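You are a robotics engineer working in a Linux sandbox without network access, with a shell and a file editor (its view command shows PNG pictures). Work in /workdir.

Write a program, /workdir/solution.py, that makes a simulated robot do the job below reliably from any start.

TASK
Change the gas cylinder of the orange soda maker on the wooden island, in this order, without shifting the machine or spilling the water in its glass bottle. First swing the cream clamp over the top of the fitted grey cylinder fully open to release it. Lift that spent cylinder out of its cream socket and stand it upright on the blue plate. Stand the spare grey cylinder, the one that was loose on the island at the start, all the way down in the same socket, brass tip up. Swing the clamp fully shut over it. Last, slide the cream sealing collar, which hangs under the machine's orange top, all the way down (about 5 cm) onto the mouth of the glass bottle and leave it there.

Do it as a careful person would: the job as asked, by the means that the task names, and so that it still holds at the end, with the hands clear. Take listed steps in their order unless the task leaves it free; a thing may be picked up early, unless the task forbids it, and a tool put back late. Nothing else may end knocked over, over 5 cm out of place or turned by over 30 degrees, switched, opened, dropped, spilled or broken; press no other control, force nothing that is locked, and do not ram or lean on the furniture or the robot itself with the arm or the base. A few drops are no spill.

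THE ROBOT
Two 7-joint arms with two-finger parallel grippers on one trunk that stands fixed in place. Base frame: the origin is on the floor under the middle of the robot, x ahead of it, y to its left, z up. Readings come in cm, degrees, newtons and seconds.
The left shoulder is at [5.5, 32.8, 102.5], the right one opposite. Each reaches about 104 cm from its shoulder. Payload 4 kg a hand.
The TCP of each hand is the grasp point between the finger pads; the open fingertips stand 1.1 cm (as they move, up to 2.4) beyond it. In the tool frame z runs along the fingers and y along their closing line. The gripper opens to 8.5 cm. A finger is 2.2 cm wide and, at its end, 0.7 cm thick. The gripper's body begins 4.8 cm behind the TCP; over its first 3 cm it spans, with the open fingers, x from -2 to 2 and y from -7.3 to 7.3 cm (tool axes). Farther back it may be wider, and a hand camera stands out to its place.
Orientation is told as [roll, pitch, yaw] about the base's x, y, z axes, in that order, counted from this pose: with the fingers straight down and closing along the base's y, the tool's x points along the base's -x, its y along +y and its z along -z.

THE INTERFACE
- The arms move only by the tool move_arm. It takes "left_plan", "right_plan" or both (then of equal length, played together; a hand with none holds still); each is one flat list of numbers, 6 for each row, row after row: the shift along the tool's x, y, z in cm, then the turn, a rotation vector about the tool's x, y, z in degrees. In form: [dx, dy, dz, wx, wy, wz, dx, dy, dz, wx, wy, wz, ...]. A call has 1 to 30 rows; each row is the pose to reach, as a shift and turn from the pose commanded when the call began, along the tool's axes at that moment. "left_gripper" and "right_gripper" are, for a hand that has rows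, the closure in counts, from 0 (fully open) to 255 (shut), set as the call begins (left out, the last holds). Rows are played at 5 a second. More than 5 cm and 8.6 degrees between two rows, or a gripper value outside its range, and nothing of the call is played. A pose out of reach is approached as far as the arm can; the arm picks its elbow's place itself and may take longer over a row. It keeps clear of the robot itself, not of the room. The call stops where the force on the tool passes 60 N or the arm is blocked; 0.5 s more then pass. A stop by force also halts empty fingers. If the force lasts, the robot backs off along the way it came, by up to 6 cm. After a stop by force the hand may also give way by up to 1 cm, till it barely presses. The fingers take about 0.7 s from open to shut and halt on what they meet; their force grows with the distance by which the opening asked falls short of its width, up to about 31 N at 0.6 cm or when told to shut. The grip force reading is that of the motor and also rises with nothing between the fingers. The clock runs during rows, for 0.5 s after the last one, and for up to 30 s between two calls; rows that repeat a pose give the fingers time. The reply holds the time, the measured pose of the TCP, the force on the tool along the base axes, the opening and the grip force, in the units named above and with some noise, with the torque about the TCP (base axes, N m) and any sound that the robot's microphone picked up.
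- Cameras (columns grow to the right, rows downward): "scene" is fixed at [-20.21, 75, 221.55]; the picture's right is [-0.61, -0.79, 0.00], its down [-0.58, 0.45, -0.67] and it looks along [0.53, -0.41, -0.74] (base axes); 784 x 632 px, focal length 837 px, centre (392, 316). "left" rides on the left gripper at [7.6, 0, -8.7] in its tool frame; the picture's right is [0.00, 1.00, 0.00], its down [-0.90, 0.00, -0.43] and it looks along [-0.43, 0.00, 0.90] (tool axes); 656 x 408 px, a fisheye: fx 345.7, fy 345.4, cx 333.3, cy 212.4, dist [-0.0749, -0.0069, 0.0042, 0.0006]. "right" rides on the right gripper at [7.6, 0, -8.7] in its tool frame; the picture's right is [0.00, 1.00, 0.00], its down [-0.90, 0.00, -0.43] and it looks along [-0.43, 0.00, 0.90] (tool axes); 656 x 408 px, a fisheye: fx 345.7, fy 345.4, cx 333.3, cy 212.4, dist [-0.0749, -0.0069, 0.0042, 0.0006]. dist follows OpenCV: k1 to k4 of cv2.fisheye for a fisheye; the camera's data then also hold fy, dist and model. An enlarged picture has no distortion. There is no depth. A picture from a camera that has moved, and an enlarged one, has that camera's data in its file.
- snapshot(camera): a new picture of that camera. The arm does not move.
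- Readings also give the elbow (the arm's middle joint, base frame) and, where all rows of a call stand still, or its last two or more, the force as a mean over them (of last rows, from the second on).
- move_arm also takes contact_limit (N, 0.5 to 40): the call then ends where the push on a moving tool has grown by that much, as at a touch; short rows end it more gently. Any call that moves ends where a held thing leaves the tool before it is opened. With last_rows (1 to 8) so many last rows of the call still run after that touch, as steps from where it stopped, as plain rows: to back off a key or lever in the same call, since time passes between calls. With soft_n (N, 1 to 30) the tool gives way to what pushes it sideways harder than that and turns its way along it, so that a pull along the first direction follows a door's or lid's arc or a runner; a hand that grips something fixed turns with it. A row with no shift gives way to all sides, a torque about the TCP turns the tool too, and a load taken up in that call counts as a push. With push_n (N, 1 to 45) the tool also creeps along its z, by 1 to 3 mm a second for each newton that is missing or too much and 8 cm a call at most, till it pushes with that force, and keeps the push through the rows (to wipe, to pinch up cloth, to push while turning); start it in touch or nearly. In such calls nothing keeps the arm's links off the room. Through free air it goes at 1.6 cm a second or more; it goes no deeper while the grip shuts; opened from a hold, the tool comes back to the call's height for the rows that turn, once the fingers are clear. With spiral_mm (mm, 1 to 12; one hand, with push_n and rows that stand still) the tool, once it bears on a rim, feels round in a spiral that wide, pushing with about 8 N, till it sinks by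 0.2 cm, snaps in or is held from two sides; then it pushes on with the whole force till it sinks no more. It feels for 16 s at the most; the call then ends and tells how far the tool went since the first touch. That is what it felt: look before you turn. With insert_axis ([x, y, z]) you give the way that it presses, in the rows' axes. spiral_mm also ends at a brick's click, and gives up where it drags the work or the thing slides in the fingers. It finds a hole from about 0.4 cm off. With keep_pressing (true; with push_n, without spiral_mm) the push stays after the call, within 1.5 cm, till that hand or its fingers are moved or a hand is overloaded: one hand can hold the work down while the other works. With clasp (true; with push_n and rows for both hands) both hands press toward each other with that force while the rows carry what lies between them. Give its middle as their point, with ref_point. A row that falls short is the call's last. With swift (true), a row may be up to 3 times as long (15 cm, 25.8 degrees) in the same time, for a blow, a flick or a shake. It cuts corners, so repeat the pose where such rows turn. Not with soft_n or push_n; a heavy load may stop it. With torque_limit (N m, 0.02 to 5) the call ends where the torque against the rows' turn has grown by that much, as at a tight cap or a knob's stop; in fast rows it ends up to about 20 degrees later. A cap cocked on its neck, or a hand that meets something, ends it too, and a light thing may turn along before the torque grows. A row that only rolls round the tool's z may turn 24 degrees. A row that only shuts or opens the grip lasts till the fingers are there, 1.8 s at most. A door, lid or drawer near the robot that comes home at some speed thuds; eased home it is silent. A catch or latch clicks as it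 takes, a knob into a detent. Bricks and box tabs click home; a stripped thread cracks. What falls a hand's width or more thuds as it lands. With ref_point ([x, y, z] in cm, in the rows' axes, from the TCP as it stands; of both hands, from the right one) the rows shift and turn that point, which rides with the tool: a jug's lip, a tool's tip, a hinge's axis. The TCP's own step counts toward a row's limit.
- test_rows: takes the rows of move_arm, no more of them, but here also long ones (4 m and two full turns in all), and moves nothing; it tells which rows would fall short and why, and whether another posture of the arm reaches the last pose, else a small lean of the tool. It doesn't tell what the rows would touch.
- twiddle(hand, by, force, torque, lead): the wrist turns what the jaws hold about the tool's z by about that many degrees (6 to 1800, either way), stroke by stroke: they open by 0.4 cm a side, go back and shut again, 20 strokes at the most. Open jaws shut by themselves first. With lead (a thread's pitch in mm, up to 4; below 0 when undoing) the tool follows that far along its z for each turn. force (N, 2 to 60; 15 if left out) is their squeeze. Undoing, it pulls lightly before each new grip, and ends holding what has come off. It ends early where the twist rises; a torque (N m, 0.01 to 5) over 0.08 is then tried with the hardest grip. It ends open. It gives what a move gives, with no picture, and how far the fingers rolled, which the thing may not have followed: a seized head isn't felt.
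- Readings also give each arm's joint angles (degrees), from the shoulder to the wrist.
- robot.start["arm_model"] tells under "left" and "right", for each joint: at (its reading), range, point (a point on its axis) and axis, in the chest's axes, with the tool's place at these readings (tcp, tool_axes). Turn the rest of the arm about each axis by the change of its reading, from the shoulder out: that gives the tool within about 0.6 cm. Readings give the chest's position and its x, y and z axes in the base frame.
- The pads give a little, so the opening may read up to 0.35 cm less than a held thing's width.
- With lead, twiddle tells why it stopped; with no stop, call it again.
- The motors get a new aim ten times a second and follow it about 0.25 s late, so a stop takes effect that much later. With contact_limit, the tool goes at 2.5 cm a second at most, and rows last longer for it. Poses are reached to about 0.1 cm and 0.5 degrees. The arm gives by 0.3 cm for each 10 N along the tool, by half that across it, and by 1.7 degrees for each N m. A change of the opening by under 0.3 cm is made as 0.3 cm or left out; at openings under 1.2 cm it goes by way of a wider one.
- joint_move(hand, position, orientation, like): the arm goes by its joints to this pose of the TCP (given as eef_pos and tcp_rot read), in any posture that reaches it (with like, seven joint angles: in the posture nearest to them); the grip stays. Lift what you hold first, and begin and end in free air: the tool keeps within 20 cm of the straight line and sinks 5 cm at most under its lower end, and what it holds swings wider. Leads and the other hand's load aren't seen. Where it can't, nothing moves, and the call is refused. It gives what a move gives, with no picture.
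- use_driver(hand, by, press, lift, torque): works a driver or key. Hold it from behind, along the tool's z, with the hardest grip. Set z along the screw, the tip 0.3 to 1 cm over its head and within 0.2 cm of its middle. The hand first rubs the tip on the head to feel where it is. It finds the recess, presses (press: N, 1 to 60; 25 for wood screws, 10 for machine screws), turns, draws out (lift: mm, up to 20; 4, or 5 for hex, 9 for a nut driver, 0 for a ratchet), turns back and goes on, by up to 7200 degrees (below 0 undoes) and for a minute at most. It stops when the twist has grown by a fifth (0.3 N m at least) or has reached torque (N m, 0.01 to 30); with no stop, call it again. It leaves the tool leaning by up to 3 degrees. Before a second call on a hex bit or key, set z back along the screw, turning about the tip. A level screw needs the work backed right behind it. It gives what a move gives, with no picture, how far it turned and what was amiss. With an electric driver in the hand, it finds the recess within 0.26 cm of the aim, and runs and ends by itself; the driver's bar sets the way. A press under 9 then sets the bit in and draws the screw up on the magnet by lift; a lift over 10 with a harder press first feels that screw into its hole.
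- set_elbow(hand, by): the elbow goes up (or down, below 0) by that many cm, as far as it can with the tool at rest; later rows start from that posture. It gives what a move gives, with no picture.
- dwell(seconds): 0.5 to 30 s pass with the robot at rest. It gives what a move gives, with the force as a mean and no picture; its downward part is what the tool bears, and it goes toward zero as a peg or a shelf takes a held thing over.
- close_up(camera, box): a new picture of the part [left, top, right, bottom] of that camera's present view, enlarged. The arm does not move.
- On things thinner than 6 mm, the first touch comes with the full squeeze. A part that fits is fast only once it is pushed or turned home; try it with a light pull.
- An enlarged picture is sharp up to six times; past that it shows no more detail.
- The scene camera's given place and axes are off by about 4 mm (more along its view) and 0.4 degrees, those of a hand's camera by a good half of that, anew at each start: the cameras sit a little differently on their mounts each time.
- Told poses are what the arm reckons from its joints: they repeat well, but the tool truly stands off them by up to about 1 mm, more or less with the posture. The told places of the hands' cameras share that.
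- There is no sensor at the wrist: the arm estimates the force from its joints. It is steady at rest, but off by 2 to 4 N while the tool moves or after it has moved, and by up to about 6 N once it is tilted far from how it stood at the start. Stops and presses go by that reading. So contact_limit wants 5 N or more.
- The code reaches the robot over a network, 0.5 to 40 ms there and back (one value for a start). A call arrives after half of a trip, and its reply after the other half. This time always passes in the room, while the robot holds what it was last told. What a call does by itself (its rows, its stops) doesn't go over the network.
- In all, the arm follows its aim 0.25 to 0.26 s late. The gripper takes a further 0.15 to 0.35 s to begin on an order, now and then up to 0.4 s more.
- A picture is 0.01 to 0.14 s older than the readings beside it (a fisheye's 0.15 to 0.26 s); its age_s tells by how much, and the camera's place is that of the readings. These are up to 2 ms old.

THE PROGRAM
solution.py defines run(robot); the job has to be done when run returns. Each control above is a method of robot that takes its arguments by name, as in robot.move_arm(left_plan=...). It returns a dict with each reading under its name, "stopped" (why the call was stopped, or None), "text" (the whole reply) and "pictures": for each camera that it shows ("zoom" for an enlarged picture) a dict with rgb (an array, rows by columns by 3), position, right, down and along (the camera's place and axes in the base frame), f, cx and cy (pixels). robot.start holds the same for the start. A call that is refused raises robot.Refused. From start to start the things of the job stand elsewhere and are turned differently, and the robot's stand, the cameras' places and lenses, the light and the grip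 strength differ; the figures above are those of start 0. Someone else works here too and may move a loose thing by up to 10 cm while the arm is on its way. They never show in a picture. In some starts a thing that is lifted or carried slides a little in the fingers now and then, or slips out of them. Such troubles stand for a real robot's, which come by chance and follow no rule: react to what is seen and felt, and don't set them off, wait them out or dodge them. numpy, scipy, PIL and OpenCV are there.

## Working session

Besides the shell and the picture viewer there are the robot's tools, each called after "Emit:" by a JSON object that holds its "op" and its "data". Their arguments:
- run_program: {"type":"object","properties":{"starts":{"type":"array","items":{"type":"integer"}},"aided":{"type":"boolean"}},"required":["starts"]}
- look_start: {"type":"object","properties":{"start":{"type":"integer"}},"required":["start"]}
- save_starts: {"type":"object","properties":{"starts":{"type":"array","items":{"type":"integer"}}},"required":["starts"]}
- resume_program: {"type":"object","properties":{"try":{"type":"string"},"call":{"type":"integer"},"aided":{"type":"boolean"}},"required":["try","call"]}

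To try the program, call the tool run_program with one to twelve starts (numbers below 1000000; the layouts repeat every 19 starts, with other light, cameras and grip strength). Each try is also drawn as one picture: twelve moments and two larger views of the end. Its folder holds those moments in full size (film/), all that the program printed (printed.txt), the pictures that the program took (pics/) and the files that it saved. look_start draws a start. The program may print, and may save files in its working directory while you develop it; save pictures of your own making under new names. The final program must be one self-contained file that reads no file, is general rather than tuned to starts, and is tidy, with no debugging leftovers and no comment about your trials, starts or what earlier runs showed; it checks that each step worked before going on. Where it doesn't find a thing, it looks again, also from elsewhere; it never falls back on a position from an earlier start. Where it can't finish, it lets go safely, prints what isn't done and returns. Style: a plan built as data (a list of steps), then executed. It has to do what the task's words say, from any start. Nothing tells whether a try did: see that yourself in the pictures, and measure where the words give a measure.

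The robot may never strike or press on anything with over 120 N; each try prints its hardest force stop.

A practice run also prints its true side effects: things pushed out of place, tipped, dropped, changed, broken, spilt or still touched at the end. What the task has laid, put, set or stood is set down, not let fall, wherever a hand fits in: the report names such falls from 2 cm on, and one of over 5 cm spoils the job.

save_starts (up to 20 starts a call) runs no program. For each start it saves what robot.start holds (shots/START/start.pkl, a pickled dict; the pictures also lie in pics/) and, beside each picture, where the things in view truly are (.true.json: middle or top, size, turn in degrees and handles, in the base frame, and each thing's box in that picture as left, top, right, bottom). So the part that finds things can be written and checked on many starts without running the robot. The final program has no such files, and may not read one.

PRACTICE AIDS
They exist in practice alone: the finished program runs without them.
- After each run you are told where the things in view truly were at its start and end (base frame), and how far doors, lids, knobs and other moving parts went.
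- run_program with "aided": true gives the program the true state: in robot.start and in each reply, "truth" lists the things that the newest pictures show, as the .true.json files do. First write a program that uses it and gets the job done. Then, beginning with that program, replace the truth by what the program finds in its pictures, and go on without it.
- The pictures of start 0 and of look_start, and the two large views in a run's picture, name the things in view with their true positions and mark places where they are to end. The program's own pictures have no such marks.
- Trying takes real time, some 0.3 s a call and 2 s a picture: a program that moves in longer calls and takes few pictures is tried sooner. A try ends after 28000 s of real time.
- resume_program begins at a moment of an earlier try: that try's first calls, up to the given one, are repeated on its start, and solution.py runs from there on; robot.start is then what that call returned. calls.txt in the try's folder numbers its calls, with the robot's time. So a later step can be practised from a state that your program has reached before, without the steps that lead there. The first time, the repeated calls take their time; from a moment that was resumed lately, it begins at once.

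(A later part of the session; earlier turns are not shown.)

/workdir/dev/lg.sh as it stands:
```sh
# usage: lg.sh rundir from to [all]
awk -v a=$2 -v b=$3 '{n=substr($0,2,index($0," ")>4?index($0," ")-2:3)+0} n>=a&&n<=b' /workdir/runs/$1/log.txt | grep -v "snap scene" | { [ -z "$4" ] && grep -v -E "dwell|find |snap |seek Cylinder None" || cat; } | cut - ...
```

Emit:
{"op": "run_program", "data": {"starts": [17,9,11,2], "aided": true}}

```text
start 17: the program ran to its end; ended at 421 s after 347 calls; force stops 0; side effects: none; picture: runs/017_start17/film.png
truly, at the start (base frame, cm): soda maker cylinder clamp middle [78.1, 19.7, 123.7], turned to -0.0 degrees (shut 0.0, open 100.0); soda gas cylinder middle [78.1, 20.0, 107.8], turned 0.0 degrees; side plate middle [39.7, 51.3, 92.1], turned 77.0 degrees; soda gas cylinder middle [81.8, -11.1, 106.0], turned -84.0 degrees; soda maker cylinder bay top [78.1, 20.0, 92.8], turned -180.0 degrees; soda maker sealing head middle [78.1, 33.2, 117.4], slid to 0.06 (shut 0.0, open 5.3); soda maker middle [78.1, 27.0, 107.7], turned -180.0 degrees; soda maker gas button middle [78.1, 31.2, 124.8], slid to -0.0 (shut 0.0, open 0.3); soda carafe middle [78.1, 32.2, 101.9], turned -135.0 degrees
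truly, at the end (base frame, cm): soda maker cylinder clamp middle [78.1, 19.7, 123.7], turned to -0.0 degrees (shut 0.0, open 100.0); soda gas cylinder middle [40.4, 51.2, 106.5], turned 28.0 degrees; side plate middle [39.7, 51.3, 92.1], turned 76.0 degrees; soda gas cylinder middle [78.1, 20.1, 107.8], turned -18.0 degrees; soda maker cylinder bay top [78.1, 20.0, 92.8], turned 180.0 degrees; soda maker sealing head middle [78.1, 33.2, 112.1], slid to 5.3 (shut 0.0, open 5.3); soda maker gas button middle [78.1, 31.2, 124.8], slid to -0.0 (shut 0.0, open 0.3)
truly, parts that move: soda maker cylinder clamp turns from 0 (shut) to 100 (open) degrees: -0 at the start, -0 to 100 on the way, -0 at the end; soda maker sealing head slides from 0 (shut) to 53 (open) mm: 0.6 at the start, 0.4 to 53 on the way, 53 at the end; soda maker gas button slides from 0 (shut) to 3 (open) mm: -0 at the start, -0 to -0 on the way, -0 at the end
Done: find the soda maker, the plate and the spare cylinder.
Done: swing the clamp open.
Done: stand the spent cylinder on the plate.
Trying again to stand the spare cylinder in the socket: the spare cylinder slipped or touched something.
Done: stand the spare cylinder in the socket.
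Done: swing the clamp shut.
Done: slide the collar down onto the bottle.
Done: take the hands clear.
calls 347 t 420.7

start 9: the program ran to its end; ended at 415 s after 297 calls; force stops 0; side effects: none; picture: runs/017_start9/film.png
truly, at the start (base frame, cm): soda maker cylinder clamp middle [69.2, -22.5, 123.7], turned to -0.0 degrees (shut 0.0, open 100.0); soda gas cylinder middle [69.4, -22.3, 107.8], turned -45.0 degrees; side plate middle [87.2, 17.4, 92.1], turned -23.0 degrees; soda gas cylinder middle [54.9, -27.3, 106.0], turned -136.0 degrees; soda maker cylinder bay top [69.4, -22.3, 92.8], turned 135.0 degrees; soda maker sealing head middle [78.7, -13.0, 117.4], slid to 0.06 (shut 0.0, open 5.3); soda maker middle [74.3, -17.4, 107.7], turned 135.0 degrees
truly, at the end (base frame, cm): soda maker cylinder clamp middle [72.0, -19.7, 128.7], turned to 100.0 degrees (shut 0.0, open 100.0); soda gas cylinder middle [87.2, 17.4, 106.5], turned -45.0 degrees; side plate middle [87.2, 17.4, 92.1], turned -23.0 degrees; soda gas cylinder middle [64.4, -4.9, 106.0], turned -135.0 degrees; soda maker cylinder bay top [69.4, -22.3, 92.8], turned 135.0 degrees; soda maker sealing head middle [78.7, -13.0, 117.4], slid to 0.05 (shut 0.0, open 5.3)
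truly, parts that move: soda maker cylinder clamp turns from 0 (shut) to 100 (open) degrees: -0 at the start, -0 to 100 on the way, 100 at the end; soda maker sealing head slides from 0 (shut) to 53 (open) mm: 0.6 at the start, 0.5 to 0.6 on the way, 0.5 at the end; soda maker gas button slides from 0 (shut) to 3 (open) mm: -0 at the start, -0 to -0 on the way, -0 at the end; citrus press lever turns from 0 (shut) to 108 (open) degrees: -0 at the start, -0 to -0 on the way, -0 at the end
Done: find the soda maker, the plate and the spare cylinder.
Done: swing the clamp open.
Done: stand the spent cylinder on the plate.
Stopping: it found no way there; nothing moved.
Not done: stand the spare cylinder in the socket; swing the clamp shut; slide the collar down onto the bottle; take the hands clear.
calls 297 t 414.5

start 11: the program ran to its end; ended at 686 s after 592 calls; force stops 0; side effects: none; picture: runs/017_start11/film.png
truly, at the start (base frame, cm): soda maker cylinder clamp middle [84.7, 20.2, 123.7], turned to -0.0 degrees (shut 0.0, open 100.0); soda gas cylinder middle [84.7, 20.5, 107.8], turned 0.0 degrees; side plate middle [50.9, 45.1, 92.1], turned 83.0 degrees; soda gas cylinder middle [75.6, 5.4, 106.0], turned -11.0 degrees; soda maker cylinder bay top [84.7, 20.5, 92.8], turned -180.0 degrees; soda maker sealing head middle [84.7, 33.6, 117.4], slid to 0.06 (shut 0.0, open 5.3)
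truly, at the end (base frame, cm): soda maker cylinder clamp middle [84.7, 20.2, 123.7], turned to -0.0 degrees (shut 0.0, open 100.0); soda gas cylinder middle [50.6, 45.1, 106.5], turned 19.0 degrees; side plate middle [50.9, 45.1, 92.1], turned 83.0 degrees; soda gas cylinder middle [84.7, 20.5, 107.8], turned -18.0 degrees; soda maker cylinder bay top [84.7, 20.5, 92.8], turned 180.0 degrees; soda maker sealing head middle [84.7, 33.6, 112.1], slid to 5.3 (shut 0.0, open 5.3); soda maker gas button middle [84.7, 31.7, 124.8], slid to -0.0 (shut 0.0, open 0.3)
truly, parts that move: soda maker cylinder clamp turns from 0 (shut) to 100 (open) degrees: -0 at the start, -0 to 100 on the way, -0 at the end; soda maker sealing head slides from 0 (shut) to 53 (open) mm: 0.6 at the start, 0.4 to 53 on the way, 53 at the end; soda maker gas button slides from 0 (shut) to 3 (open) mm: -0 at the start, -0 to -0 on the way, -0 at the end
Done: find the soda maker, the plate and the spare cylinder.
Done: swing the clamp open.
Done: stand the spent cylinder on the plate.
Done: stand the spare cylinder in the socket.
Done: swing the clamp shut.
Done: slide the collar down onto the bottle.
Trying again to take the hands clear: moved: the spare cylinder.
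Trying again to take the hands clear: moved: the spare cylinder.
Done: take the hands clear.
calls 592 t 686.2

start 2: the program ran to its end; ended at 926 s after 900 calls; force stops 0; side effects: gas cylinder is still touched; picture: runs/017_start2/film.png
truly, at the start (base frame, cm): soda maker cylinder clamp middle [64.2, -25.1, 123.7], turned to -0.0 degrees (shut 0.0, open 100.0); soda gas cylinder middle [64.4, -24.9, 107.8], turned -45.0 degrees; side plate middle [57.7, 22.8, 92.1], turned -97.0 degrees; soda gas cylinder middle [49.1, -52.4, 106.0], turned 132.0 degrees; soda maker cylinder bay top [64.4, -24.9, 92.8], turned 135.0 degrees; soda maker sealing head middle [73.7, -15.6, 117.4], slid to 0.06 (shut 0.0, open 5.3); soda maker middle [69.3, -20.0, 107.7], turned 135.0 degrees; soda maker gas button middle [72.3, -17.0, 124.8], slid to -0.0 (shut 0.0, open 0.3); soda carafe middle [73.0, -16.3, 101.9], turned 180.0 degrees
truly, at the end (base frame, cm): soda maker cylinder clamp middle [67.0, -22.3, 128.7], turned to 100.0 degrees (shut 0.0, open 100.0); soda gas cylinder middle [58.1, 22.0, 106.5], turned -13.0 degrees; side plate middle [57.7, 22.8, 92.1], turned -97.0 degrees; soda gas cylinder middle [64.1, -25.0, 111.0], turned 132.0 degrees; soda maker cylinder bay top [64.4, -24.9, 92.8], turned 135.0 degrees; soda maker sealing head middle [73.7, -15.6, 117.4], slid to 0.04 (shut 0.0, open 5.3); soda maker middle [69.3, -20.0, 107.7], turned 135.0 degrees; soda maker gas button middle [72.3, -17.0, 124.8], slid to -0.0 (shut 0.0, open 0.3); soda carafe middle [73.0, -16.3, 101.9], turned 180.0 degrees
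truly, parts that move: soda maker cylinder clamp turns from 0 (shut) to 100 (open) degrees: -0 at the start, -0 to 100 on the way, 100 at the end; soda maker sealing head slides from 0 (shut) to 53 (open) mm: 0.6 at the start, 0.4 to 0.6 on the way, 0.4 at the end; soda maker gas button slides from 0 (shut) to 3 (open) mm: -0 at the start, -0 to -0 on the way, -0 at the end
Done: find the soda maker, the plate and the spare cylinder.
Done: swing the clamp open.
Done: stand the spent cylinder on the plate.
(); res = old(*a, **k); _log("   ", name, show(res, *a, **k), f"{_time.process_time() - t:.1f}s"); return res
                                    ~~~^^^^^^^^^
  File "solution.py", line 1256, in check
    picture = self.world.picture(self.hand)
  File "solution.py", line 1133, in picture
    return Picture(self.robot.snapshot(camera=camera)["pictures"][camera],
                   ~~~~~~~~~~~~~~~~~~~^^^^^^^^^^^^^^^
  File "solution.py", line 1595, in call
    if _S["n"] > _LIMIT: raise RuntimeError("call limit")
                         ^^^^^^^^^^^^^^^^^^^^^^^^^^^^^^^^
RuntimeError: call limit

calls 901 t 925.8
```

```bash
cd /workdir; grep -n "PRINT" runs/017_start2/log.txt | cut -c1-150; grep -n "plan_transfer" runs/017_start2/log.txt | cut -c1-200 | head; W=230 sh dev/lg.sh 017_start2 195 275
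```

```text
29:[ 22   30.1] PRINT Done: find the soda maker, the plate and the spare cylinder.
112:[ 64   78.3] PRINT Done: swing the clamp open.
312:[169  213.5] PRINT Done: stand the spent cylinder on the plate.
113:[ 64   78.3]     plan_transfer spent right sw 30.0 cost 118 [ 64.82 -25.2   96.8 ] 36 > [57.59 23.34 94.1 ] 66 room 1.1 tq 29.0 final True 4.2s
114:[ 64   78.3]     plan_transfer spent right sw 30.0 cost 118 [ 64.82 -25.2   96.8 ] 36 > [57.59 23.34 94.1 ] 66 room 1.1 tq 29.0 final True 4.5s
216:[116  139.5]     plan_transfer spent right sw 30.0 cost 112 [ 64.22 -24.83  96.8 ] 36 > [57.59 23.34 94.1 ] 66 room 1.4 tq 29.0 final True 0.8s
313:[169  213.5]     plan_transfer spare right sw 30.0 cost 98 [ 49.04 -52.23  92.5 ] 42 > [ 64.4  -25.08  96.8 ] 42 room 1.2 tq 19.2 final True 4.1s
400:[214  265.0]     plan_transfer spare right sw 30.0 cost 98 [ 49.14 -52.    92.5 ] 42 > [ 64.4  -25.08  96.8 ] 42 room 2.2 tq 19.2 final True 0.6s
694:[391  425.6]     plan_transfer spare right sw 30.0 cost 39 [ 65.18 -24.94  96.8 ] 42 > [ 54.34 -32.16  92.71] 42 room 0.8 tq 19.7 final True 0.8s
738:[416  455.9]     plan_transfer spare right sw 30.0 cost 79 [ 54.19 -32.19  93.11] 42 > [ 64.4  -25.08  96.8 ] 42 room 1.0 tq 19.2 final True 4.5s
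775:[435  479.2]     plan_transfer spare right sw 30.0 cost 78 [ 54.24 -32.04  92.57] 42 > [ 64.4  -25.08  96.8 ] 42 room 1.5 tq 19.2 final True 0.7s
1052:[603  631.1]     plan_transfer spare right sw 30.0 cost 39 [ 65.06 -24.84  96.8 ] 42 > [ 54.38 -32.18  92.7 ] 42 room 0.8 tq 19.6 final True 0.9s
1096:[628  662.9]     plan_transfer spare right sw 30.0 cost 79 [ 54.14 -32.29  92.91] 42 > [ 64.4  -25.08  96.8 ] 42 room 1.0 tq 19.2 final True 3.3s
[195  245.9] joint_move r   [45.63, -60.99, 132.83] [120.5, 66.8, -27.2] F [0.1, 0.5, -0.6] gap 8.51 q [-91  30 -30  88  96 -97 -47] 
[199  249.1] joint_move r   [41.6, -58.86, 110.0] [128.5, 90.0, -9.7] F [0.9, -0.4, -0.1] gap 8.51 q [-92  45 -28  97 120 -92 -44] 
[200  251.3] move_arm r 8 {'right_gripper': 0} [41.62, -58.86, 110.05] [58.4, 90.0, -79.7] F [1.0, -0.3, -0.1] gap 8.51 q [-92  45 -28  97 120 -92 -44] 
[204  255.4] move_arm r 11 {'contact_limit': 8.0} [44.96, -55.8, 110.03] [56.6, 90.0, -81.6] F [0.4, 0.3, -0.2] gap 8.51 q [-88  44 -29 101 117 -87 -42] 
[208  259.9] move_arm r 13 {'contact_limit': 8.0} [49.11, -52.09, 109.97] [61.1, 90.0, -77.0] F [0.4, -0.7, 0.6] gap 8.51 q [-83  43 -30 105 112 -82 -40] 
[212  264.0] move_arm r 8 {'right_gripper': 255} [49.15, -52.16, 109.99] [39.7, 89.9, -98.3] F [1.3, -2.7, 0.6] gap 5.96 q [-83  43 -30 104 112 -82 -40] 
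[214  265.0]     plan_transfer spare right sw 30.0 cost 98 [ 49.14 -52.    92.5 ] 42 > [ 64.4  -25.08  96.8 ] 42 room 2.2 tq 19.2 final True 0.6s
[215  267.3] move_arm r 5  [49.16, -52.14, 111.42] [99.0, 90.0, -39.0] F [1.0, -1.0, -11.0] gap 5.96 q [-84  42 -31 104 112 -82 -42] 
[217  268.3]     check hold (18.99 0.08 0.10 0.00) last (19.13 0.38 0.17 -0.29) 71/38 ref (19.17 0.08 0.17 -0.29) foot [ 49.26 -52.05  92.43] unloaded 0.5 0.9s
[219  273.4] move_arm r 11 {'contact_limit': 7.0} [51.17, -43.88, 111.54] [58.6, 90.0, -79.4] F [0.2, 1.0, -11.8] gap 5.96 q [-80  37 -35 116 104 -74 -35] 
[221  274.4]     check hold (18.99 0.08 0.10 0.00) last (19.14 -0.66 0.17 -0.29) 83/28 ref (19.17 0.08 0.17 -0.29) foot [ 51.21 -43.74  92.51] unloaded 0.5 0.1s
[223  276.1] set_elbow r  {'by': 0.5722159326411713} [51.15, -43.85, 111.47] [84.0, 90.0, -54.0] F [0.8, -0.1, -11.5] gap 5.96 q [-79  37 -34 116 103 -75 -34] 
[224  280.2] move_arm r 18 {'contact_limit': 7.0} [56.1, -36.78, 111.47] [50.9, 90.0, -87.1] F [0.8, -0.9, -13.1] gap 5.96 q [-68  36 -36 120  91 -68 -28] 
[226  281.2]     check hold (18.99 0.08 0.10 0.00) last (19.14 -0.04 0.17 -0.29) 87/25 ref (19.17 0.08 0.17 -0.29) foot [ 56.19 -36.75  92.5 ] unloaded 0.5 0.0s
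[228  282.4] set_elbow r  {'by': 0.572422816913587} [56.11, -36.82, 111.49] [95.2, 90.0, -42.8] F [1.8, -1.3, -13.7] gap 5.96 q [-66  35 -33 120  90 -69 -28] 
[229  286.7] move_arm r 14 {'contact_limit': 7.0} [59.21, -30.48, 115.8] [71.8, 90.0, -66.2] F [0.7, 0.1, -13.0] gap 5.96 q [-59  29 -38 119  81 -63 -31] 
[231  287.7]     check hold (18.99 0.08 0.10 0.00) last (19.18 -0.15 0.17 -0.29) 87/24 ref (19.17 0.08 0.17 -0.29) foot [ 59.3  -30.44  96.8 ] unloaded 0.5 0.0s
[233  288.9] set_elbow r  {'by': 0.5328496695150875} [59.2, -30.51, 115.8] [84.2, 90.0, -53.7] F [1.5, 0.0, -12.4] gap 5.96 q [-57  28 -34 119  80 -65 -32] 
[234  292.6] move_arm r 15 {'contact_limit': 7.0} [64.32, -25.1, 115.72] [-57.4, 89.6, 164.7] F [-1.1, 0.8, -13.1] gap 5.96 q [-46  31 -36 115  71 -57 -29] 
[236  293.6]     check hold (18.99 0.08 0.10 0.00) last (19.15 -0.74 0.17 -0.29) 75/37 ref (19.17 0.08 0.17 -0.29) foot [ 64.27 -25.01  96.75] unloaded 0.5 0.0s
[238  294.8] move_arm r 2 {'contact_limit': 7.0} [64.36, -25.16, 115.5] [52.7, 90.0, -85.3] F [0.7, 1.4, -12.0] gap 5.96 q [-46  31 -36 115  71 -57 -28] 
[239  296.5] move_arm r 24 {'contact_limit': 6.0} [64.35, -25.18, 114.97] [62.9, 89.8, -75.0] F [1.4, -0.5, -8.3] gap 5.96 q [-46  32 -36 116  71 -57 -26] ["stopped in row 6 (right hand): the force on the tool changed by as much a
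[241  297.5]     check hold (18.99 0.08 0.10 0.00) last (19.15 -0.01 0.17 -0.29) 89/23 ref (19.17 0.08 0.17 -0.29) foot [ 64.46 -25.16  95.98] unloaded 0.5 0.0s
[242  298.7] move_arm r 3  [64.3, -25.2, 115.65] [42.1, 89.8, -95.8] F [0.1, -1.3, -13.0] gap 5.96 q [-46  31 -36 115  71 -57 -28] 
[244  299.8]     check hold (18.99 0.08 0.10 0.00) last (19.17 0.43 0.17 -0.29) 80/29 ref (19.17 0.08 0.17 -0.29) foot [ 64.4  -25.19  96.65] unloaded 0.5 0.0s
[246  301.2] move_arm r 3 {'contact_limit': 7.0} [64.69, -24.87, 115.49] [42.1, 89.9, -95.8] F [0.7, -1.9, -11.9] gap 5.96 q [-46  31 -36 115  71 -56 -28] 
[247  302.9] move_arm r 24 {'contact_limit': 6.0} [64.63, -24.89, 114.97] [56.2, 90.0, -81.7] F [-0.2, -1.6, -7.1] gap 5.96 q [-45  32 -36 115  70 -57 -26] ["stopped in row 6 (right hand): the force on the tool changed by as much 
[249  303.9]     check hold (18.99 0.08 0.10 0.00) last (19.14 -0.11 0.17 -0.29) 86/25 ref (19.17 0.08 0.17 -0.29) foot [ 64.73 -24.83  95.98] unloaded 0.5 0.0s
[250  305.1] move_arm r 3  [64.67, -24.95, 115.63] [-0.3, 89.8, -138.2] F [1.8, -1.3, -12.2] gap 5.96 q [-46  31 -36 115  71 -56 -28] 
[252  306.1]     check hold (18.99 0.08 0.10 0.00) last (19.16 -0.41 0.17 -0.29) 80/31 ref (19.17 0.08 0.17 -0.29) foot [ 64.72 -24.89  96.64] unloaded 0.5 0.0s
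[254  307.7] move_arm r 4 {'contact_limit': 7.0} [64.04, -25.36, 115.52] [-1.0, 89.8, -138.9] F [0.3, -0.3, -12.8] gap 5.96 q [-47  31 -36 116  71 -57 -28] 
[255  309.4] move_arm r 24 {'contact_limit': 6.0} [64.09, -25.35, 114.96] [-0.6, 89.9, -138.4] F [0.2, -0.9, -8.8] gap 5.96 q [-46  31 -36 116  71 -58 -27] ["stopped in row 6 (right hand): the force on the tool changed by as much 
[257  310.5]     check hold (18.99 0.08 0.10 0.00) last (19.14 -0.14 0.17 -0.29) 79/33 ref (19.17 0.08 0.17 -0.29) foot [ 64.16 -25.29  95.97] unloaded 0.5 0.0s
[258  311.7] move_arm r 3  [64.03, -25.46, 115.64] [-0.1, 89.8, -138.0] F [1.1, 0.1, -12.3] gap 5.96 q [-47  30 -36 116  72 -57 -28] 
[260  312.7]     check hold (18.99 0.08 0.10 0.00) last (19.15 -0.32 0.17 -0.29) 76/35 ref (19.17 0.08 0.17 -0.29) foot [ 64.07 -25.4   96.63] unloaded 0.5 0.9s
[262  315.2] move_arm r 4 {'contact_limit': 7.0} [64.24, -24.74, 115.54] [-128.9, 89.8, 93.2] F [1.9, -0.1, -10.9] gap 5.96 q [-46  31 -36 116  70 -57 -27] 
[263  317.1] move_arm r 24 {'contact_limit': 6.0} [64.29, -24.69, 114.97] [-123.9, 89.6, 98.2] F [1.1, -1.1, -8.4] gap 5.96 q [-45  32 -36 116  70 -57 -26] ["stopped in row 7 (right hand): the force on the tool changed by as much 
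[265  318.1]     check hold (18.99 0.08 0.10 0.00) last (19.13 -0.60 0.17 -0.29) 80/31 ref (19.17 0.08 0.17 -0.29) foot [ 64.37 -24.47  95.98] unloaded 0.5 0.0s
[266  319.3] move_arm r 3  [64.24, -24.58, 115.65] [77.6, 89.7, -60.4] F [0.7, 0.1, -11.5] gap 5.96 q [-46  30 -36 116  70 -57 -27] 
[268  320.3]     check hold (18.99 0.08 0.10 0.00) last (19.16 -0.60 0.17 -0.29) 93/19 ref (19.17 0.08 0.17 -0.29) foot [ 64.38 -24.56  96.65] unloaded 0.5 0.1s
[270  322.2] move_arm r 5 {'contact_limit': 7.0} [64.45, -25.5, 115.45] [77.2, 89.8, -60.7] F [1.5, 0.1, -10.7] gap 5.96 q [-46  31 -36 115  72 -57 -28] 
[271  323.9] move_arm r 23 {'contact_limit': 6.0} [64.41, -25.5, 114.97] [11.0, 90.0, -126.9] F [1.2, 0.4, -9.1] gap 5.96 q [-46  32 -36 115  71 -57 -27] ["stopped in row 6 (right hand): the force on the tool changed by as much as
[273  324.9]     check hold (18.99 0.08 0.10 0.00) last (19.13 -0.41 0.17 -0.29) 78/33 ref (19.17 0.08 0.17 -0.29) foot [ 64.48 -25.43  95.99] unloaded 0.5 0.8s
[274  326.9] move_arm r 3  [64.38, -25.51, 115.61] [-29.2, 89.7, -167.1] F [0.0, -0.3, -11.1] gap 5.96 q [-46  31 -36 115  72 -57 -29] 
```

```bash
cd /workdir; awk -v a=200 -v b=392 '{n=substr($0,2,3)+0} n>=a&&n<=b' runs/017_start2/log.txt | grep -A1 -E "snap right" | grep -E "snap right|check" | sed -E 's/clamp [0-9.]+ //; s/collar [-0-9.]+//; s/plate\[[^]]*\]//; s/check hold.*foot/foot/; s/unloaded.*//' | paste - - | cut -c1-200 | head -42
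```

```text
[202  252.3]   snap right cyl[58.1, 22.0, 106.5]/0  cyl[49.1, -52.4, 106.0]/0 bay[64.4, -24.9, 92.8] 	[206  256.4]   snap right cyl[58.1, 22.0, 106.5]/0  cyl[49.1, -52.4, 106.0]/0 bay[64.4, -24.9, 92.
[210  260.9]   snap right cyl[58.1, 22.0, 106.5]/0  cyl[49.1, -52.4, 106.0]/0 bay[64.4, -24.9, 92.8] 	[214  265.0]   snap right cyl[58.1, 22.0, 106.5]/0  cyl[49.1, -52.3, 106.0]/0 bay[64.4, -24.9, 92.
[217  268.3]   snap right cyl[58.1, 22.0, 106.5]/0  cyl[49.1, -52.3, 107.5]/0 bay[64.4, -24.9, 92.8] 	[217  268.3]     foot [ 49.26 -52.05  92.43] 
[221  274.4]   snap right cyl[58.1, 22.0, 106.5]/0  cyl[51.1, -43.9, 107.6]/0 bay[64.4, -24.9, 92.8] 	[221  274.4]     foot [ 51.21 -43.74  92.51] 
[226  281.2]   snap right cyl[58.1, 22.0, 106.5]/0  cyl[56.0, -36.9, 107.5]/0 bay[64.4, -24.9, 92.8] 	[226  281.2]     foot [ 56.19 -36.75  92.5 ] 
[231  287.7]   snap right cyl[58.1, 22.0, 106.5]/0  cyl[59.2, -30.6, 111.8]/0 bay[64.4, -24.9, 92.8] 	[231  287.7]     foot [ 59.3  -30.44  96.8 ] 
[236  293.6]   snap right cyl[58.1, 22.0, 106.5]/0  cyl[64.2, -25.2, 111.8]/0 bay[64.4, -24.9, 92.8] 	[236  293.6]     foot [ 64.27 -25.01  96.75] 
[241  297.5]   snap right cyl[58.1, 22.0, 106.5]/0  cyl[64.3, -25.3, 111.0]/0 bay[64.4, -24.9, 92.8] 	[241  297.5]     foot [ 64.46 -25.16  95.98] 
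[244  299.8]   snap right cyl[58.1, 22.0, 106.5]/0  cyl[64.3, -25.3, 111.7]/0 bay[64.4, -24.9, 92.8] 	[244  299.8]     foot [ 64.4  -25.19  96.65] 
[249  303.9]   snap right cyl[58.1, 22.0, 106.5]/0  cyl[64.6, -25.0, 111.0]/0 bay[64.4, -24.9, 92.8] 	[249  303.9]     foot [ 64.73 -24.83  95.98] 
[252  306.1]   snap right cyl[58.1, 22.0, 106.5]/0  cyl[64.6, -25.0, 111.7]/0 bay[64.4, -24.9, 92.8] 	[252  306.1]     foot [ 64.72 -24.89  96.64] 
[257  310.5]   snap right cyl[58.1, 22.0, 106.5]/0  cyl[64.0, -25.5, 111.0]/0 bay[64.4, -24.9, 92.8] 	[257  310.5]     foot [ 64.16 -25.29  95.97] 
[260  312.7]   snap right cyl[58.1, 22.0, 106.5]/0  cyl[64.0, -25.5, 111.7]/0 bay[64.4, -24.9, 92.8] 	[260  312.7]     foot [ 64.07 -25.4   96.63] 
[265  318.1]   snap right cyl[58.1, 22.0, 106.5]/0  cyl[64.2, -24.7, 111.0]/0 bay[64.4, -24.9, 92.8] 	[265  318.1]     foot [ 64.37 -24.47  95.98] 
[268  320.3]   snap right cyl[58.1, 22.0, 106.5]/0  cyl[64.2, -24.7, 111.7]/0 bay[64.4, -24.9, 92.8] 	[268  320.3]     foot [ 64.38 -24.56  96.65] 
[273  324.9]   snap right cyl[58.1, 22.0, 106.5]/0  cyl[64.3, -25.6, 111.0]/0 bay[64.4, -24.9, 92.8] 	[273  324.9]     foot [ 64.48 -25.43  95.99] 
[276  327.9]   snap right cyl[58.1, 22.0, 106.5]/0  cyl[64.3, -25.6, 111.7]/0 bay[64.4, -24.9, 92.8] 	[276  327.9]     foot [ 64.4  -25.44  96.64] 
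[281  333.0]   snap right cyl[58.1, 22.0, 106.5]/0  cyl[63.9, -25.2, 111.0]/0 bay[64.4, -24.9, 92.8] 	[281  333.0]     foot [ 64.01 -25.01  95.98] 
[284  335.3]   snap right cyl[58.1, 22.0, 106.5]/0  cyl[64.0, -25.2, 111.7]/0 bay[64.4, -24.9, 92.8] 	[284  335.3]     foot [ 64.16 -25.02  96.66] 
[289  339.6]   snap right cyl[58.1, 22.0, 106.5]/0  cyl[64.6, -25.3, 111.0]/0 bay[64.4, -24.9, 92.8] 	[289  339.6]     foot [ 64.79 -25.19  95.98] 
[292  341.8]   snap right cyl[58.1, 22.0, 106.5]/0  cyl[64.6, -25.3, 111.7]/0 bay[64.4, -24.9, 92.8] 	[292  341.8]     foot [ 64.77 -25.18  96.63] 
[297  346.1]   snap right cyl[58.1, 22.0, 106.5]/0  cyl[64.8, -24.8, 111.0]/0 bay[64.4, -24.9, 92.8] 	[297  346.1]     foot [ 64.92 -24.64  96.01] 
[300  349.1]   snap right cyl[58.1, 22.0, 106.5]/0  cyl[64.8, -24.8, 111.7]/1 bay[64.4, -24.9, 92.8] 	[300  349.1]     foot [ 64.89 -24.72  96.66] 
[305  354.1]   snap right cyl[58.1, 22.0, 106.5]/0  cyl[64.5, -24.5, 111.0]/0 bay[64.4, -24.9, 92.8] 	[305  354.1]     foot [ 64.61 -24.41  95.98] 
[308  356.3]   snap right cyl[58.1, 22.0, 106.5]/0  cyl[64.5, -24.5, 111.7]/0 bay[64.4, -24.9, 92.8] 	[308  356.3]     foot [ 64.66 -24.35  96.67] 
[313  361.3]   snap right cyl[58.1, 22.0, 106.5]/0  cyl[64.1, -24.5, 111.0]/0 bay[64.4, -24.9, 92.8] 	[313  361.3]     foot [ 64.26 -24.36  95.99] 
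[316  363.6]   snap right cyl[58.1, 22.0, 106.5]/0  cyl[64.1, -24.5, 111.7]/1 bay[64.4, -24.9, 92.8] 	[316  363.6]     foot [ 64.23 -24.38  96.66] 
[321  367.7]   snap right cyl[58.1, 22.0, 106.5]/0  cyl[63.7, -24.8, 111.0]/1 bay[64.4, -24.9, 92.8] 	[321  367.7]     foot [ 63.84 -24.66  95.99] 
[324  370.0]   snap right cyl[58.1, 22.0, 106.5]/0  cyl[63.7, -24.7, 111.7]/0 bay[64.4, -24.9, 92.8] 	[324  370.0]     foot [ 63.92 -24.56  96.67] 
[329  374.1]   snap right cyl[58.1, 22.0, 106.5]/0  cyl[63.6, -25.1, 111.0]/0 bay[64.4, -24.9, 92.8] 	[329  374.1]     foot [ 63.68 -24.91  95.99] 
[332  376.4]   snap right cyl[58.1, 22.0, 106.5]/0  cyl[63.5, -25.0, 111.7]/0 bay[64.4, -24.9, 92.8] 	[332  376.4]     foot [ 63.68 -24.87  96.67] 
[337  380.5]   snap right cyl[58.1, 22.0, 106.5]/0  cyl[63.6, -25.4, 111.0]/0 bay[64.4, -24.9, 92.8] 	[337  380.5]     foot [ 63.78 -25.21  95.99] 
[340  383.7]   snap right cyl[58.1, 22.0, 106.5]/0  cyl[63.6, -25.4, 111.6]/0 bay[64.4, -24.9, 92.8] 	[340  383.7]     foot [ 63.76 -25.23  96.6 ] 
[345  388.0]   snap right cyl[58.1, 22.0, 106.5]/0  cyl[63.8, -25.7, 111.0]/0 bay[64.4, -24.9, 92.8] 	[345  388.0]     foot [ 63.89 -25.52  95.99] 
[348  390.4]   snap right cyl[58.1, 22.0, 106.5]/0  cyl[63.7, -25.7, 111.7]/1 bay[64.4, -24.9, 92.8] 	[348  390.4]     foot [ 63.78 -25.6   96.64] 
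[353  395.4]   snap right cyl[58.1, 22.0, 106.5]/0  cyl[64.0, -25.9, 111.0]/0 bay[64.4, -24.9, 92.8] 	[353  395.4]     foot [ 64.18 -25.67  95.97] 
[356  397.6]   snap right cyl[58.1, 22.0, 106.5]/0  cyl[64.1, -25.9, 111.7]/0 bay[64.4, -24.9, 92.8] 	[356  397.6]     foot [ 64.3  -25.71  96.66] 
[361  401.8]   snap right cyl[58.1, 22.0, 106.5]/0  cyl[64.4, -25.9, 111.0]/0 bay[64.4, -24.9, 92.8] 	[361  401.8]     foot [ 64.58 -25.8   95.99] 
[364  404.1]   snap right cyl[58.1, 22.0, 106.5]/0  cyl[64.4, -26.0, 111.7]/0 bay[64.4, -24.9, 92.8] 	[364  404.1]     foot [ 64.58 -25.81  96.67] 
[369  408.2]   snap right cyl[58.1, 22.0, 106.5]/0  cyl[64.7, -25.8, 111.0]/1 bay[64.4, -24.9, 92.8] 	[369  408.2]     foot [ 64.85 -25.67  96.  ] 
[372  410.5]   snap right cyl[58.1, 22.0, 106.5]/0  cyl[64.7, -25.8, 111.6]/0 bay[64.4, -24.9, 92.8] 	[372  410.5]     foot [ 64.82 -25.51  96.62] 
[377  415.6]   snap right cyl[58.1, 22.0, 106.5]/0  cyl[64.9, -25.4, 111.0]/1 bay[64.4, -24.9, 92.8] 	[377  415.6]     foot [ 65.04 -25.29  96.01] 
```

```bash
cd /workdir; for r in 017_start17 017_start11; do n=$(grep "Done: stand the spare" runs/$r/log.txt | cut -c2-4); W=210 sh dev/lg.sh $r $((n-26)) $((n-4)); done
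```

```text
[203  264.0] move_arm l 16 {'contact_limit': 7.0} [77.84, 8.51, 113.54] [-116.4, 90.0, 90.8] F [0.4, -2.8, -16.9] gap 5.96 q [  64   56   49   73 -109  -45   59] 
[205  265.0]     check hold (19.00 -0.08 0.03 0.00) last (19.14 -0.53 0.05 0.10) 76/36 ref (19.14 -0.08 0.05 0.10) foot [77.88  8.49 94.57] unloaded -4.7 0.1s
[207  266.3] set_elbow l  {'by': -1.487958194857157} [77.82, 8.46, 113.64] [178.7, 89.9, 26.4] F [1.1, -2.8, -17.0] gap 5.96 q [  66   59   56   73 -116  -42   62] 
[208  270.0] move_arm l 12 {'contact_limit': 7.0} [77.92, 14.87, 115.7] [-18.3, 90.0, -157.0] F [0.1, -3.3, -17.4] gap 5.96 q [  59   59   51   63 -124  -56   73] 
[210  271.0]     check hold (19.00 -0.08 0.03 0.00) last (19.09 -5.02 0.05 0.10) 58/65 ref (19.14 -0.08 0.05 0.10) foot [77.93 14.92 96.74] unloaded -4.7 0.8s
[212  273.2] set_elbow l  {'by': -0.9124758271831155} [77.94, 14.92, 115.72] [4.9, 90.0, -133.7] F [0.3, -2.5, -17.0] gap 5.96 q [  59   59   51   63 -124  -56   73] 
[213  275.7] move_arm l 6 {'contact_limit': 7.0} [77.86, 19.72, 115.84] [91.1, 89.9, -40.7] F [-1.0, -4.4, -15.7] gap 5.96 q [  56   61   54   60 -129  -60   76] 
[215  276.7]     check hold (19.00 -0.08 0.03 0.00) last (19.11 -4.06 0.05 0.10) 59/61 ref (19.14 -0.08 0.05 0.10) foot [77.92 19.75 96.83] unloaded -4.7 0.7s
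[217  278.6] move_arm l 3 {'contact_limit': 7.0} [77.97, 19.81, 115.51] [119.3, 89.9, -12.5] F [-1.1, -4.8, -16.3] gap 5.96 q [  56   61   54   60 -129  -59   76] 
[218  283.7] move_arm l 24 {'contact_limit': 6.0} [77.96, 19.84, 111.8] [164.9, 89.8, 33.2] F [0.2, -3.2, -12.2] gap 5.96 q [  57   64   54   62 -129  -58   72] ["stopped in row 23 (left hand): the force on the
[220  284.7]     check hold (19.00 -0.08 0.03 0.00) last (19.10 -4.44 0.05 0.10) 55/66 ref (19.14 -0.08 0.05 0.10) foot [78.02 19.88 92.8 ] unloaded -4.7 0.8s
[221  286.6] move_arm l 3  [77.97, 19.84, 111.8] [169.2, 89.8, 37.4] F [-0.2, -3.2, -10.9] gap 5.96 q [  57   64   54   62 -129  -58   72] 
[222  287.7] move_arm l 3  [77.96, 19.85, 111.8] [160.0, 89.8, 28.2] F [-0.9, -3.2, -7.3] gap 5.96 q [  57   64   54   63 -129  -58   72] 
[224  288.7]     check hold (19.00 -0.08 0.03 0.00) last (19.11 -3.83 0.05 0.10) 54/66 ref (19.14 -0.08 0.05 0.10) foot [78.02 19.88 92.8 ] unloaded -4.7 0.9s
[225  293.5] move_arm l 8 {'left_gripper': 0} [77.94, 19.88, 111.71] [153.4, 89.8, 21.7] F [-0.6, -3.4, -4.7] gap 8.53 q [  57   64   54   63 -129  -58   71] 
[447  522.5]     plan_transfer spare left sw 55.0 cost 121 [82.05  8.24 92.5 ] 30 > [84.73 20.41 96.8 ] 42 room 1.6 tq 33.1 final True 0.6s
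[448  525.4] move_arm l 5  [82.05, 8.09, 111.47] [-104.5, 89.7, 105.9] F [-1.8, 0.1, -12.5] gap 5.91 q [  60   65   53   59 -124  -47   70] 
[450  526.4]     check hold (19.01 0.04 0.13 0.00) last (18.85 0.15 0.22 -0.36) 55/56 ref (18.83 0.04 0.22 -0.36) foot [82.14  8.24 92.47] unloaded 0.4 1.0s
[452  531.9] move_arm l 14 {'contact_limit': 7.0} [83.36, 14.93, 115.82] [-32.3, 89.7, -178.7] F [-3.4, 1.7, -11.7] gap 5.91 q [  56   60   54   61 -123  -44   73] 
[454  532.9]     check hold (19.01 0.04 0.13 0.00) last (18.87 0.28 0.22 -0.36) 66/45 ref (18.83 0.04 0.22 -0.36) foot [83.37 15.   96.83] unloaded 0.4 0.9s
[456  536.9] move_arm l 8 {'contact_limit': 7.0} [84.64, 20.35, 115.76] [30.0, 90.0, -108.1] F [-3.3, 1.5, -11.3] gap 5.91 q [  49   62   52   54 -127  -52   78] 
[458  537.9]     check hold (19.01 0.04 0.13 0.00) last (18.81 -2.05 0.22 -0.36) 62/48 ref (18.83 0.04 0.22 -0.36) foot [84.73 20.43 96.76] unloaded 0.4 1.0s
[460  540.1] move_arm l 2 {'contact_limit': 7.0} [84.64, 20.28, 115.55] [-10.6, 90.0, -148.6] F [-3.3, 1.7, -10.1] gap 5.91 q [  49   63   52   54 -127  -52   77] 
[461  545.4] move_arm l 24 {'contact_limit': 6.0} [84.63, 20.32, 111.78] [-161.5, 90.0, 60.3] F [-4.0, 0.7, -6.2] gap 5.88 q [  50   66   53   56 -127  -50   73] ["stopped in row 24 (left hand): the force on th
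[463  546.5]     check hold (19.01 0.04 0.13 0.00) last (18.81 -2.24 0.22 -0.36) 64/46 ref (18.83 0.04 0.22 -0.36) foot [84.74 20.41 92.77] unloaded 0.4 0.9s
[464  548.5] move_arm l 3  [84.63, 20.31, 111.78] [-154.6, 90.0, 67.2] F [-4.4, 0.8, -6.0] gap 5.88 q [  50   66   53   56 -127  -50   73] 
[465  549.6] move_arm l 3  [84.62, 20.29, 111.78] [-160.0, 89.9, 61.8] F [-4.8, 0.6, -2.7] gap 5.88 q [  50   66   53   56 -127  -50   73] 
[467  550.6]     check hold (19.01 -2.33 0.13 0.00) last (18.80 -2.33 0.22 -0.36) 65/46 ref (18.83 0.04 0.22 -0.36) foot [84.16 19.91 92.78] unloaded 0.4 1.0s
[468  553.6] move_arm l 7 {'contact_limit': 8.0} [84.08, 19.91, 111.84] [177.4, 87.7, 39.2] F [-0.1, 2.0, 2.1] gap 5.88 q [  52   67   55   58 -126  -50   70] 
[469  557.5] move_arm l 8 {'left_gripper': 0} [84.11, 19.96, 111.73] [177.8, 87.8, 39.6] F [-2.7, 1.9, 0.5] gap 8.52 q [  51   67   54   58 -126  -50   70] 
```

```bash
cd /workdir; W=200 sh dev/lg.sh 017_start2 100 119 all | grep -v -E "find (plate|spare)|dwell|seek" | sed -E 's/clamp [0-9.]+ //; s/collar [-0-9.]+//; s/plate\[[^]]*\]//'; W=200 sh dev/lg.sh 017_start2 201 214 all | grep -E "find (spare|machine)"; grep -n spiral dev/*.py | head -5
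```

```text
[100  120.8]     find machine (64.39 -24.79 90.62 44.58 102.12 0.00) 372/121 d27 0.1s
[100  120.8]     find spent (64.69 -24.61 92.54 0.00 0.00) 83/18 d26 0.0s
[101  122.8] joint_move r   [56.71, -31.12, 111.77] [-21.9, 90.0, -165.7] F [0.9, -0.9, -1.4] gap 0.0 q [-55  29 -30 130  71 -68 -18] 
[102  125.9] move_arm r 8 {'right_gripper': 0} [56.71, -31.13, 111.78] [16.1, 90.0, -127.7] F [0.9, -0.8, -1.3] gap 8.51 q [-55  29 -30 130  71 -68 -18] 
[104  127.0]   snap right cyl[64.4, -24.9, 107.8]/0  cyl[49.1, -52.4, 106.0]/0 bay[64.4, -24.9, 92.8] 
[105  127.0]     find machine (64.41 -24.73 90.64 45.02 102.12 0.00) 462/68 d23 0.2s
[105  127.0]     find spent (64.48 -24.57 92.60 0.00 0.00) 155/29 d22 0.1s
[106  130.1] move_arm r 11 {'contact_limit': 8.0} [60.06, -27.76, 111.77] [8.9, 90.0, -135.3] F [-0.4, -1.2, -0.6] gap 8.51 q [-48  30 -32 128  62 -64 -14] 
[108  131.1]   snap right cyl[64.4, -24.9, 107.8]/0  cyl[49.1, -52.4, 106.0]/0 bay[64.4, -24.9, 92.8] 
[109  131.1]     find machine (64.36 -24.75 90.60 44.76 102.12 0.00) 444/66 d19 0.1s
[109  131.1]     find spent (64.50 -24.58 92.63 0.00 0.00) 156/40 d18 0.0s
[110  134.4] move_arm r 12 {'contact_limit': 8.0} [64.51, -24.54, 111.84] [17.8, 90.0, -126.3] F [0.5, 0.9, 0.0] gap 8.51 q [-40  33 -33 123  56 -59 -12] 
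[112  135.4]   snap right cyl[64.4, -24.9, 107.8]/0  cyl[49.1, -52.4, 106.0]/0 bay[64.4, -24.9, 92.8] 
[113  135.4]     find machine (64.38 -24.72 90.55 45.11 102.12 0.00) 262/32 d16 0.1s
[113  135.4]     find spent (64.22 -24.83 92.61 0.00 0.00) 89/47 d14 0.1s
[114  138.5] move_arm r 8 {'right_gripper': 255} [64.54, -24.63, 111.88] [108.5, 90.0, -35.6] F [2.4, -2.4, 3.4] gap 5.89 q [-40  33 -33 122  56 -59 -12] 
[116  139.5]   snap right cyl[64.3, -24.8, 107.8]/0  cyl[49.1, -52.4, 106.0]/0 bay[64.4, -24.9, 92.8] 
[116  139.5]     plan_transfer spent right sw 30.0 cost 112 [ 64.22 -24.83  96.8 ] 36 > [57.59 23.34 94.1 ] 66 room 1.4 tq 29.0 final True 0.8s
[117  143.3] move_arm r 12  [64.54, -24.64, 115.78] [73.7, 90.0, -70.4] F [-1.4, -0.1, -11.4] gap 5.89 q [-42  28 -35 120  58 -56 -21] 
[119  144.3]   snap right cyl[64.4, -24.8, 111.7]/0  cyl[49.1, -52.4, 106.0]/0 bay[64.4, -24.9, 92.8] 
[119  144.3]     check hold (19.08 -0.00 -0.38 0.00) last (19.25 -0.20 -0.02 -0.31) 87/26 ref (19.25 -0.00 -0.02 -0.31) foot [ 64.23 -24.85  96.69] unloaded 3.4 0.1s
[203  252.3]     find machine (64.73 -24.29 90.63 44.55 102.12 0.00) 243/37 d51 0.1s
[203  252.3]     find spare (49.10 -52.11 90.79 0.00 0.00) 178/44 d22 0.1s
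[207  256.4]     find machine (64.83 -24.15 90.59 45.40 102.12 0.00) 241/31 d47 0.1s
[207  256.4]     find spare (49.07 -52.07 90.82 0.00 0.00) 175/23 d18 0.1s
[211  260.9]     find machine (64.89 -24.16 90.59 45.67 102.12 0.00) 150/19 d42 0.1s
[211  260.9]     find spare (49.14 -52.00 90.81 0.00 0.00) 127/19 d14 0.1s
```

```bash
cd /workdir; W=200 sh dev/lg.sh 017_start2 219 330 all | grep -E "find machine" | cut -c1-100; for r in 017_start17 017_start11; do n=$(grep "Done: stand the spare" runs/$r/log.txt | cut -c2-4); echo $r; W=210 sh dev/lg.sh $r $((n-45)) $((n)) all | grep -E "find (machine|spare)"| cut -c1-100; done; for r in 017_start17 017_start11 017_start9; do n=$(grep -B0 "plan_transfer spent" runs/$r/log.txt | grep " [01].[0-9]s$" | head -1| cut -c2-4); echo $r; W=210 sh dev/lg.sh $r $((n-12)) $((n+3)) all | grep -E "find (machine|spent)|check|gripper': 255"| cut -c1-140; done
```

```text
[222  274.4]     find machine (63.85 -24.94 90.75 44.69 102.12 0.00) 278/81 d140 0.2s
[227  281.2]     find machine (64.78 -24.34 90.61 46.35 102.12 0.00) 89/33 d27 0.1s
[232  287.7]     find machine (63.86 -24.95 90.76 44.66 102.12 0.00) 280/80 d140 0.1s
[237  293.6]     find machine (64.33 -24.63 90.64 44.83 102.12 0.00) 134/20 d20 0.1s
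[245  299.8]     find machine (64.29 -24.61 90.65 44.69 102.12 0.00) 132/25 d19 0.1s
[253  306.1]     find machine (64.31 -24.63 90.62 44.59 102.12 0.00) 133/27 d19 0.1s
[261  312.7]     find machine (64.29 -24.61 90.63 44.38 102.12 0.00) 127/29 d20 0.1s
[269  320.3]     find machine (64.34 -24.65 90.65 44.95 102.12 0.00) 129/34 d19 0.1s
[277  327.9]     find machine (64.37 -24.66 90.66 45.07 102.12 0.00) 136/17 d19 0.1s
[285  335.3]     find machine (64.31 -24.62 90.66 44.73 102.12 0.00) 117/40 d19 0.1s
[293  341.8]     find machine (64.36 -24.66 90.61 45.09 102.12 0.00) 139/17 d19 0.1s
[301  349.1]     find machine (64.40 -24.74 90.64 45.56 102.12 0.00) 135/26 d19 0.1s
[309  356.3]     find machine (64.38 -24.72 90.64 45.41 102.12 0.00) 137/30 d19 0.1s
[317  363.6]     find machine (64.28 -24.66 90.66 44.80 102.12 0.00) 143/38 d19 0.1s
[325  370.0]     find machine (64.32 -24.63 90.69 44.59 102.12 0.00) 123/42 d19 0.1s
017_start17
[185  237.0]     find machine (77.92 19.79 91.44 89.72 101.45 0.00) 277/21 d114 0.1s
[185  237.0]     find spare (81.41 -11.46 90.85 0.00 0.00) 135/10 d14 0.1s
[192  245.3]     find machine (77.92 19.79 91.44 89.69 101.45 0.00) 278/20 d114 0.1s
[196  251.0]     find machine (77.92 19.79 91.45 89.71 101.45 0.00) 276/22 d114 0.1s
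[201  258.7]     find machine (77.53 18.50 90.66 91.37 101.45 0.00) 145/56 d25 0.1s
[206  265.0]     find machine (78.07 19.69 90.68 89.85 101.45 0.00) 320/49 d23 0.1s
[211  271.0]     find machine (78.07 19.50 90.69 89.72 101.45 0.00) 194/85 d21 0.1s
[216  276.7]     find machine (78.13 19.54 90.69 90.05 101.45 0.00) 122/42 d19 0.1s
[229  297.2]     find machine (78.21 19.90 90.66 89.96 101.45 0.00) 291/70 d23 0.1s
[229  297.2]     find spare (78.12 19.77 92.63 0.00 0.00) 165/22 d22 0.1s
017_start11
[428  500.9]     find machine (84.73 20.82 90.99 89.45 100.28 0.00) 411/92 d30 0.1s
[428  500.9]     find spare (81.96 8.17 91.05 0.00 0.00) 194/25 d22 0.1s
[431  504.8]     find machine (84.73 20.82 90.99 89.45 100.28 0.00) 406/90 d31 0.2s
[431  504.8]     find spare (81.97 8.18 91.05 0.00 0.00) 194/25 d22 0.1s
[436  509.8]     find machine (84.67 20.82 90.97 89.51 100.28 0.00) 442/59 d31 0.2s
[436  509.8]     find spare (81.93 8.18 91.06 0.00 0.00) 196/20 d22 0.1s
[440  513.8]     find machine (84.62 20.81 90.96 89.09 100.28 0.00) 421/51 d27 0.2s
[440  513.8]     find spare (81.97 8.15 91.06 0.00 0.00) 174/23 d18 0.1s
[444  518.4]     find machine (84.53 20.84 90.94 88.66 100.28 0.00) 308/67 d23 0.1s
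[444  518.4]     find spare (82.05 8.24 91.13 0.00 0.00) 126/21 d14 0.1s
[451  526.4]     find machine (84.54 20.73 90.95 89.12 100.28 0.00) 357/81 d24 0.1s
[455  532.9]     find machine (84.56 20.48 90.94 90.11 100.28 0.00) 265/82 d22 0.1s
[459  537.9]     find machine (84.54 20.49 90.96 90.41 100.28 0.00) 145/76 d19 0.2s
[473  561.3]     find machine (84.55 20.79 90.93 89.63 100.28 0.00) 271/65 d23 0.1s
[473  561.3]     find spare (84.40 20.57 92.87 0.00 0.00) 150/33 d22 0.1s
017_start17
[ 68   97.4]     find machine (78.22 19.86 90.66 90.00 101.45 0.00) 307/77 d23 0.1s
[ 68   97.4]     find spent (78.15 19.66 92.63 0.00 0.00) 160/28 d22 0.1s
[ 72  101.2]     find machine (78.17 19.60 90.64 90.03 101.45 0.00) 230/66 d20 0.1s
[ 72  101.2]     find spent (78.14 19.68 92.61 0.00 0.00) 167/29 d18 0.0s
[ 76  105.6]     find machine (78.08 19.65 90.65 89.28 101.45 0.00) 174/72 d16 0.1s
[ 76  105.6]     find spent (78.13 19.70 92.63 0.00 0.00) 126/17 d14 0.1s
[ 77  108.6] move_arm l 8 {'left_gripper': 255} [78.12, 19.74, 111.82] [-147.7, 90.0, 86.0] F [-1.7, -3.1, -4.1] gap 5.88 q [  52   66   50 
[ 82  115.0]     check hold (19.02 -0.00 -0.03 0.00) last (19.17 0.18 0.09 0.20) 85/24 ref (19.16 -0.00 0.09 0.20) foot [78.18 19.65 96.72] 
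017_start11
[141  189.3]     find machine (84.58 20.83 90.91 89.85 100.28 0.00) 251/70 d23 0.1s
[141  189.3]     find spent (84.43 20.58 92.88 0.00 0.00) 168/21 d22 0.1s
[145  193.3]     find machine (84.60 20.85 90.93 90.20 100.28 0.00) 211/75 d20 0.1s
[145  193.3]     find spent (84.40 20.56 92.92 0.00 0.00) 169/25 d18 0.1s
[149  197.6]     find machine (84.50 20.99 90.90 89.27 100.28 0.00) 217/74 d16 0.2s
[149  197.6]     find spent (84.52 20.64 92.92 0.00 0.00) 122/25 d14 0.1s
[150  200.8] move_arm l 8 {'left_gripper': 255} [84.4, 20.47, 111.77] [65.5, 89.8, -72.7] F [0.1, 1.4, 1.1] gap 5.97 q [  50   65   51   57 
[155  207.1]     check hold (18.97 0.08 0.20 0.00) last (18.84 -0.22 0.20 -0.31) 82/30 ref (18.83 0.08 0.20 -0.31) foot [84.59 20.6  96.72] 
017_start9
[206  296.2]     find machine (69.79 -22.37 90.90 45.24 100.73 0.00) 175/76 d36 0.1s
[206  296.2]     find spent (56.90 -14.77 91.01 0.00 0.00) 202/17 d22 0.1s
[210  300.2]     find machine (69.68 -22.37 90.90 45.13 100.73 0.00) 181/57 d31 0.1s
[210  300.2]     find spent (56.90 -14.80 91.05 0.00 0.00) 181/18 d18 0.1s
[214  304.7]     find machine (69.57 -22.34 90.91 44.99 100.73 0.00) 106/49 d26 0.1s
[214  304.7]     find spent (56.94 -14.80 91.09 0.00 0.00) 123/21 d14 0.1s
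[215  307.8] move_arm l 8 {'left_gripper': 255} [56.9, -14.81, 110.11] [170.6, 89.9, -33.3] F [-5.3, -1.0, -1.1] gap 5.92 q [ 41  39 -23 110
[220  312.8]     check hold (19.06 -0.10 0.04 0.00) last (18.99 -0.55 0.11 -0.15) 71/43 ref (19.02 -0.10 0.11 -0.15) foot [ 56.93 -14.79  92
```

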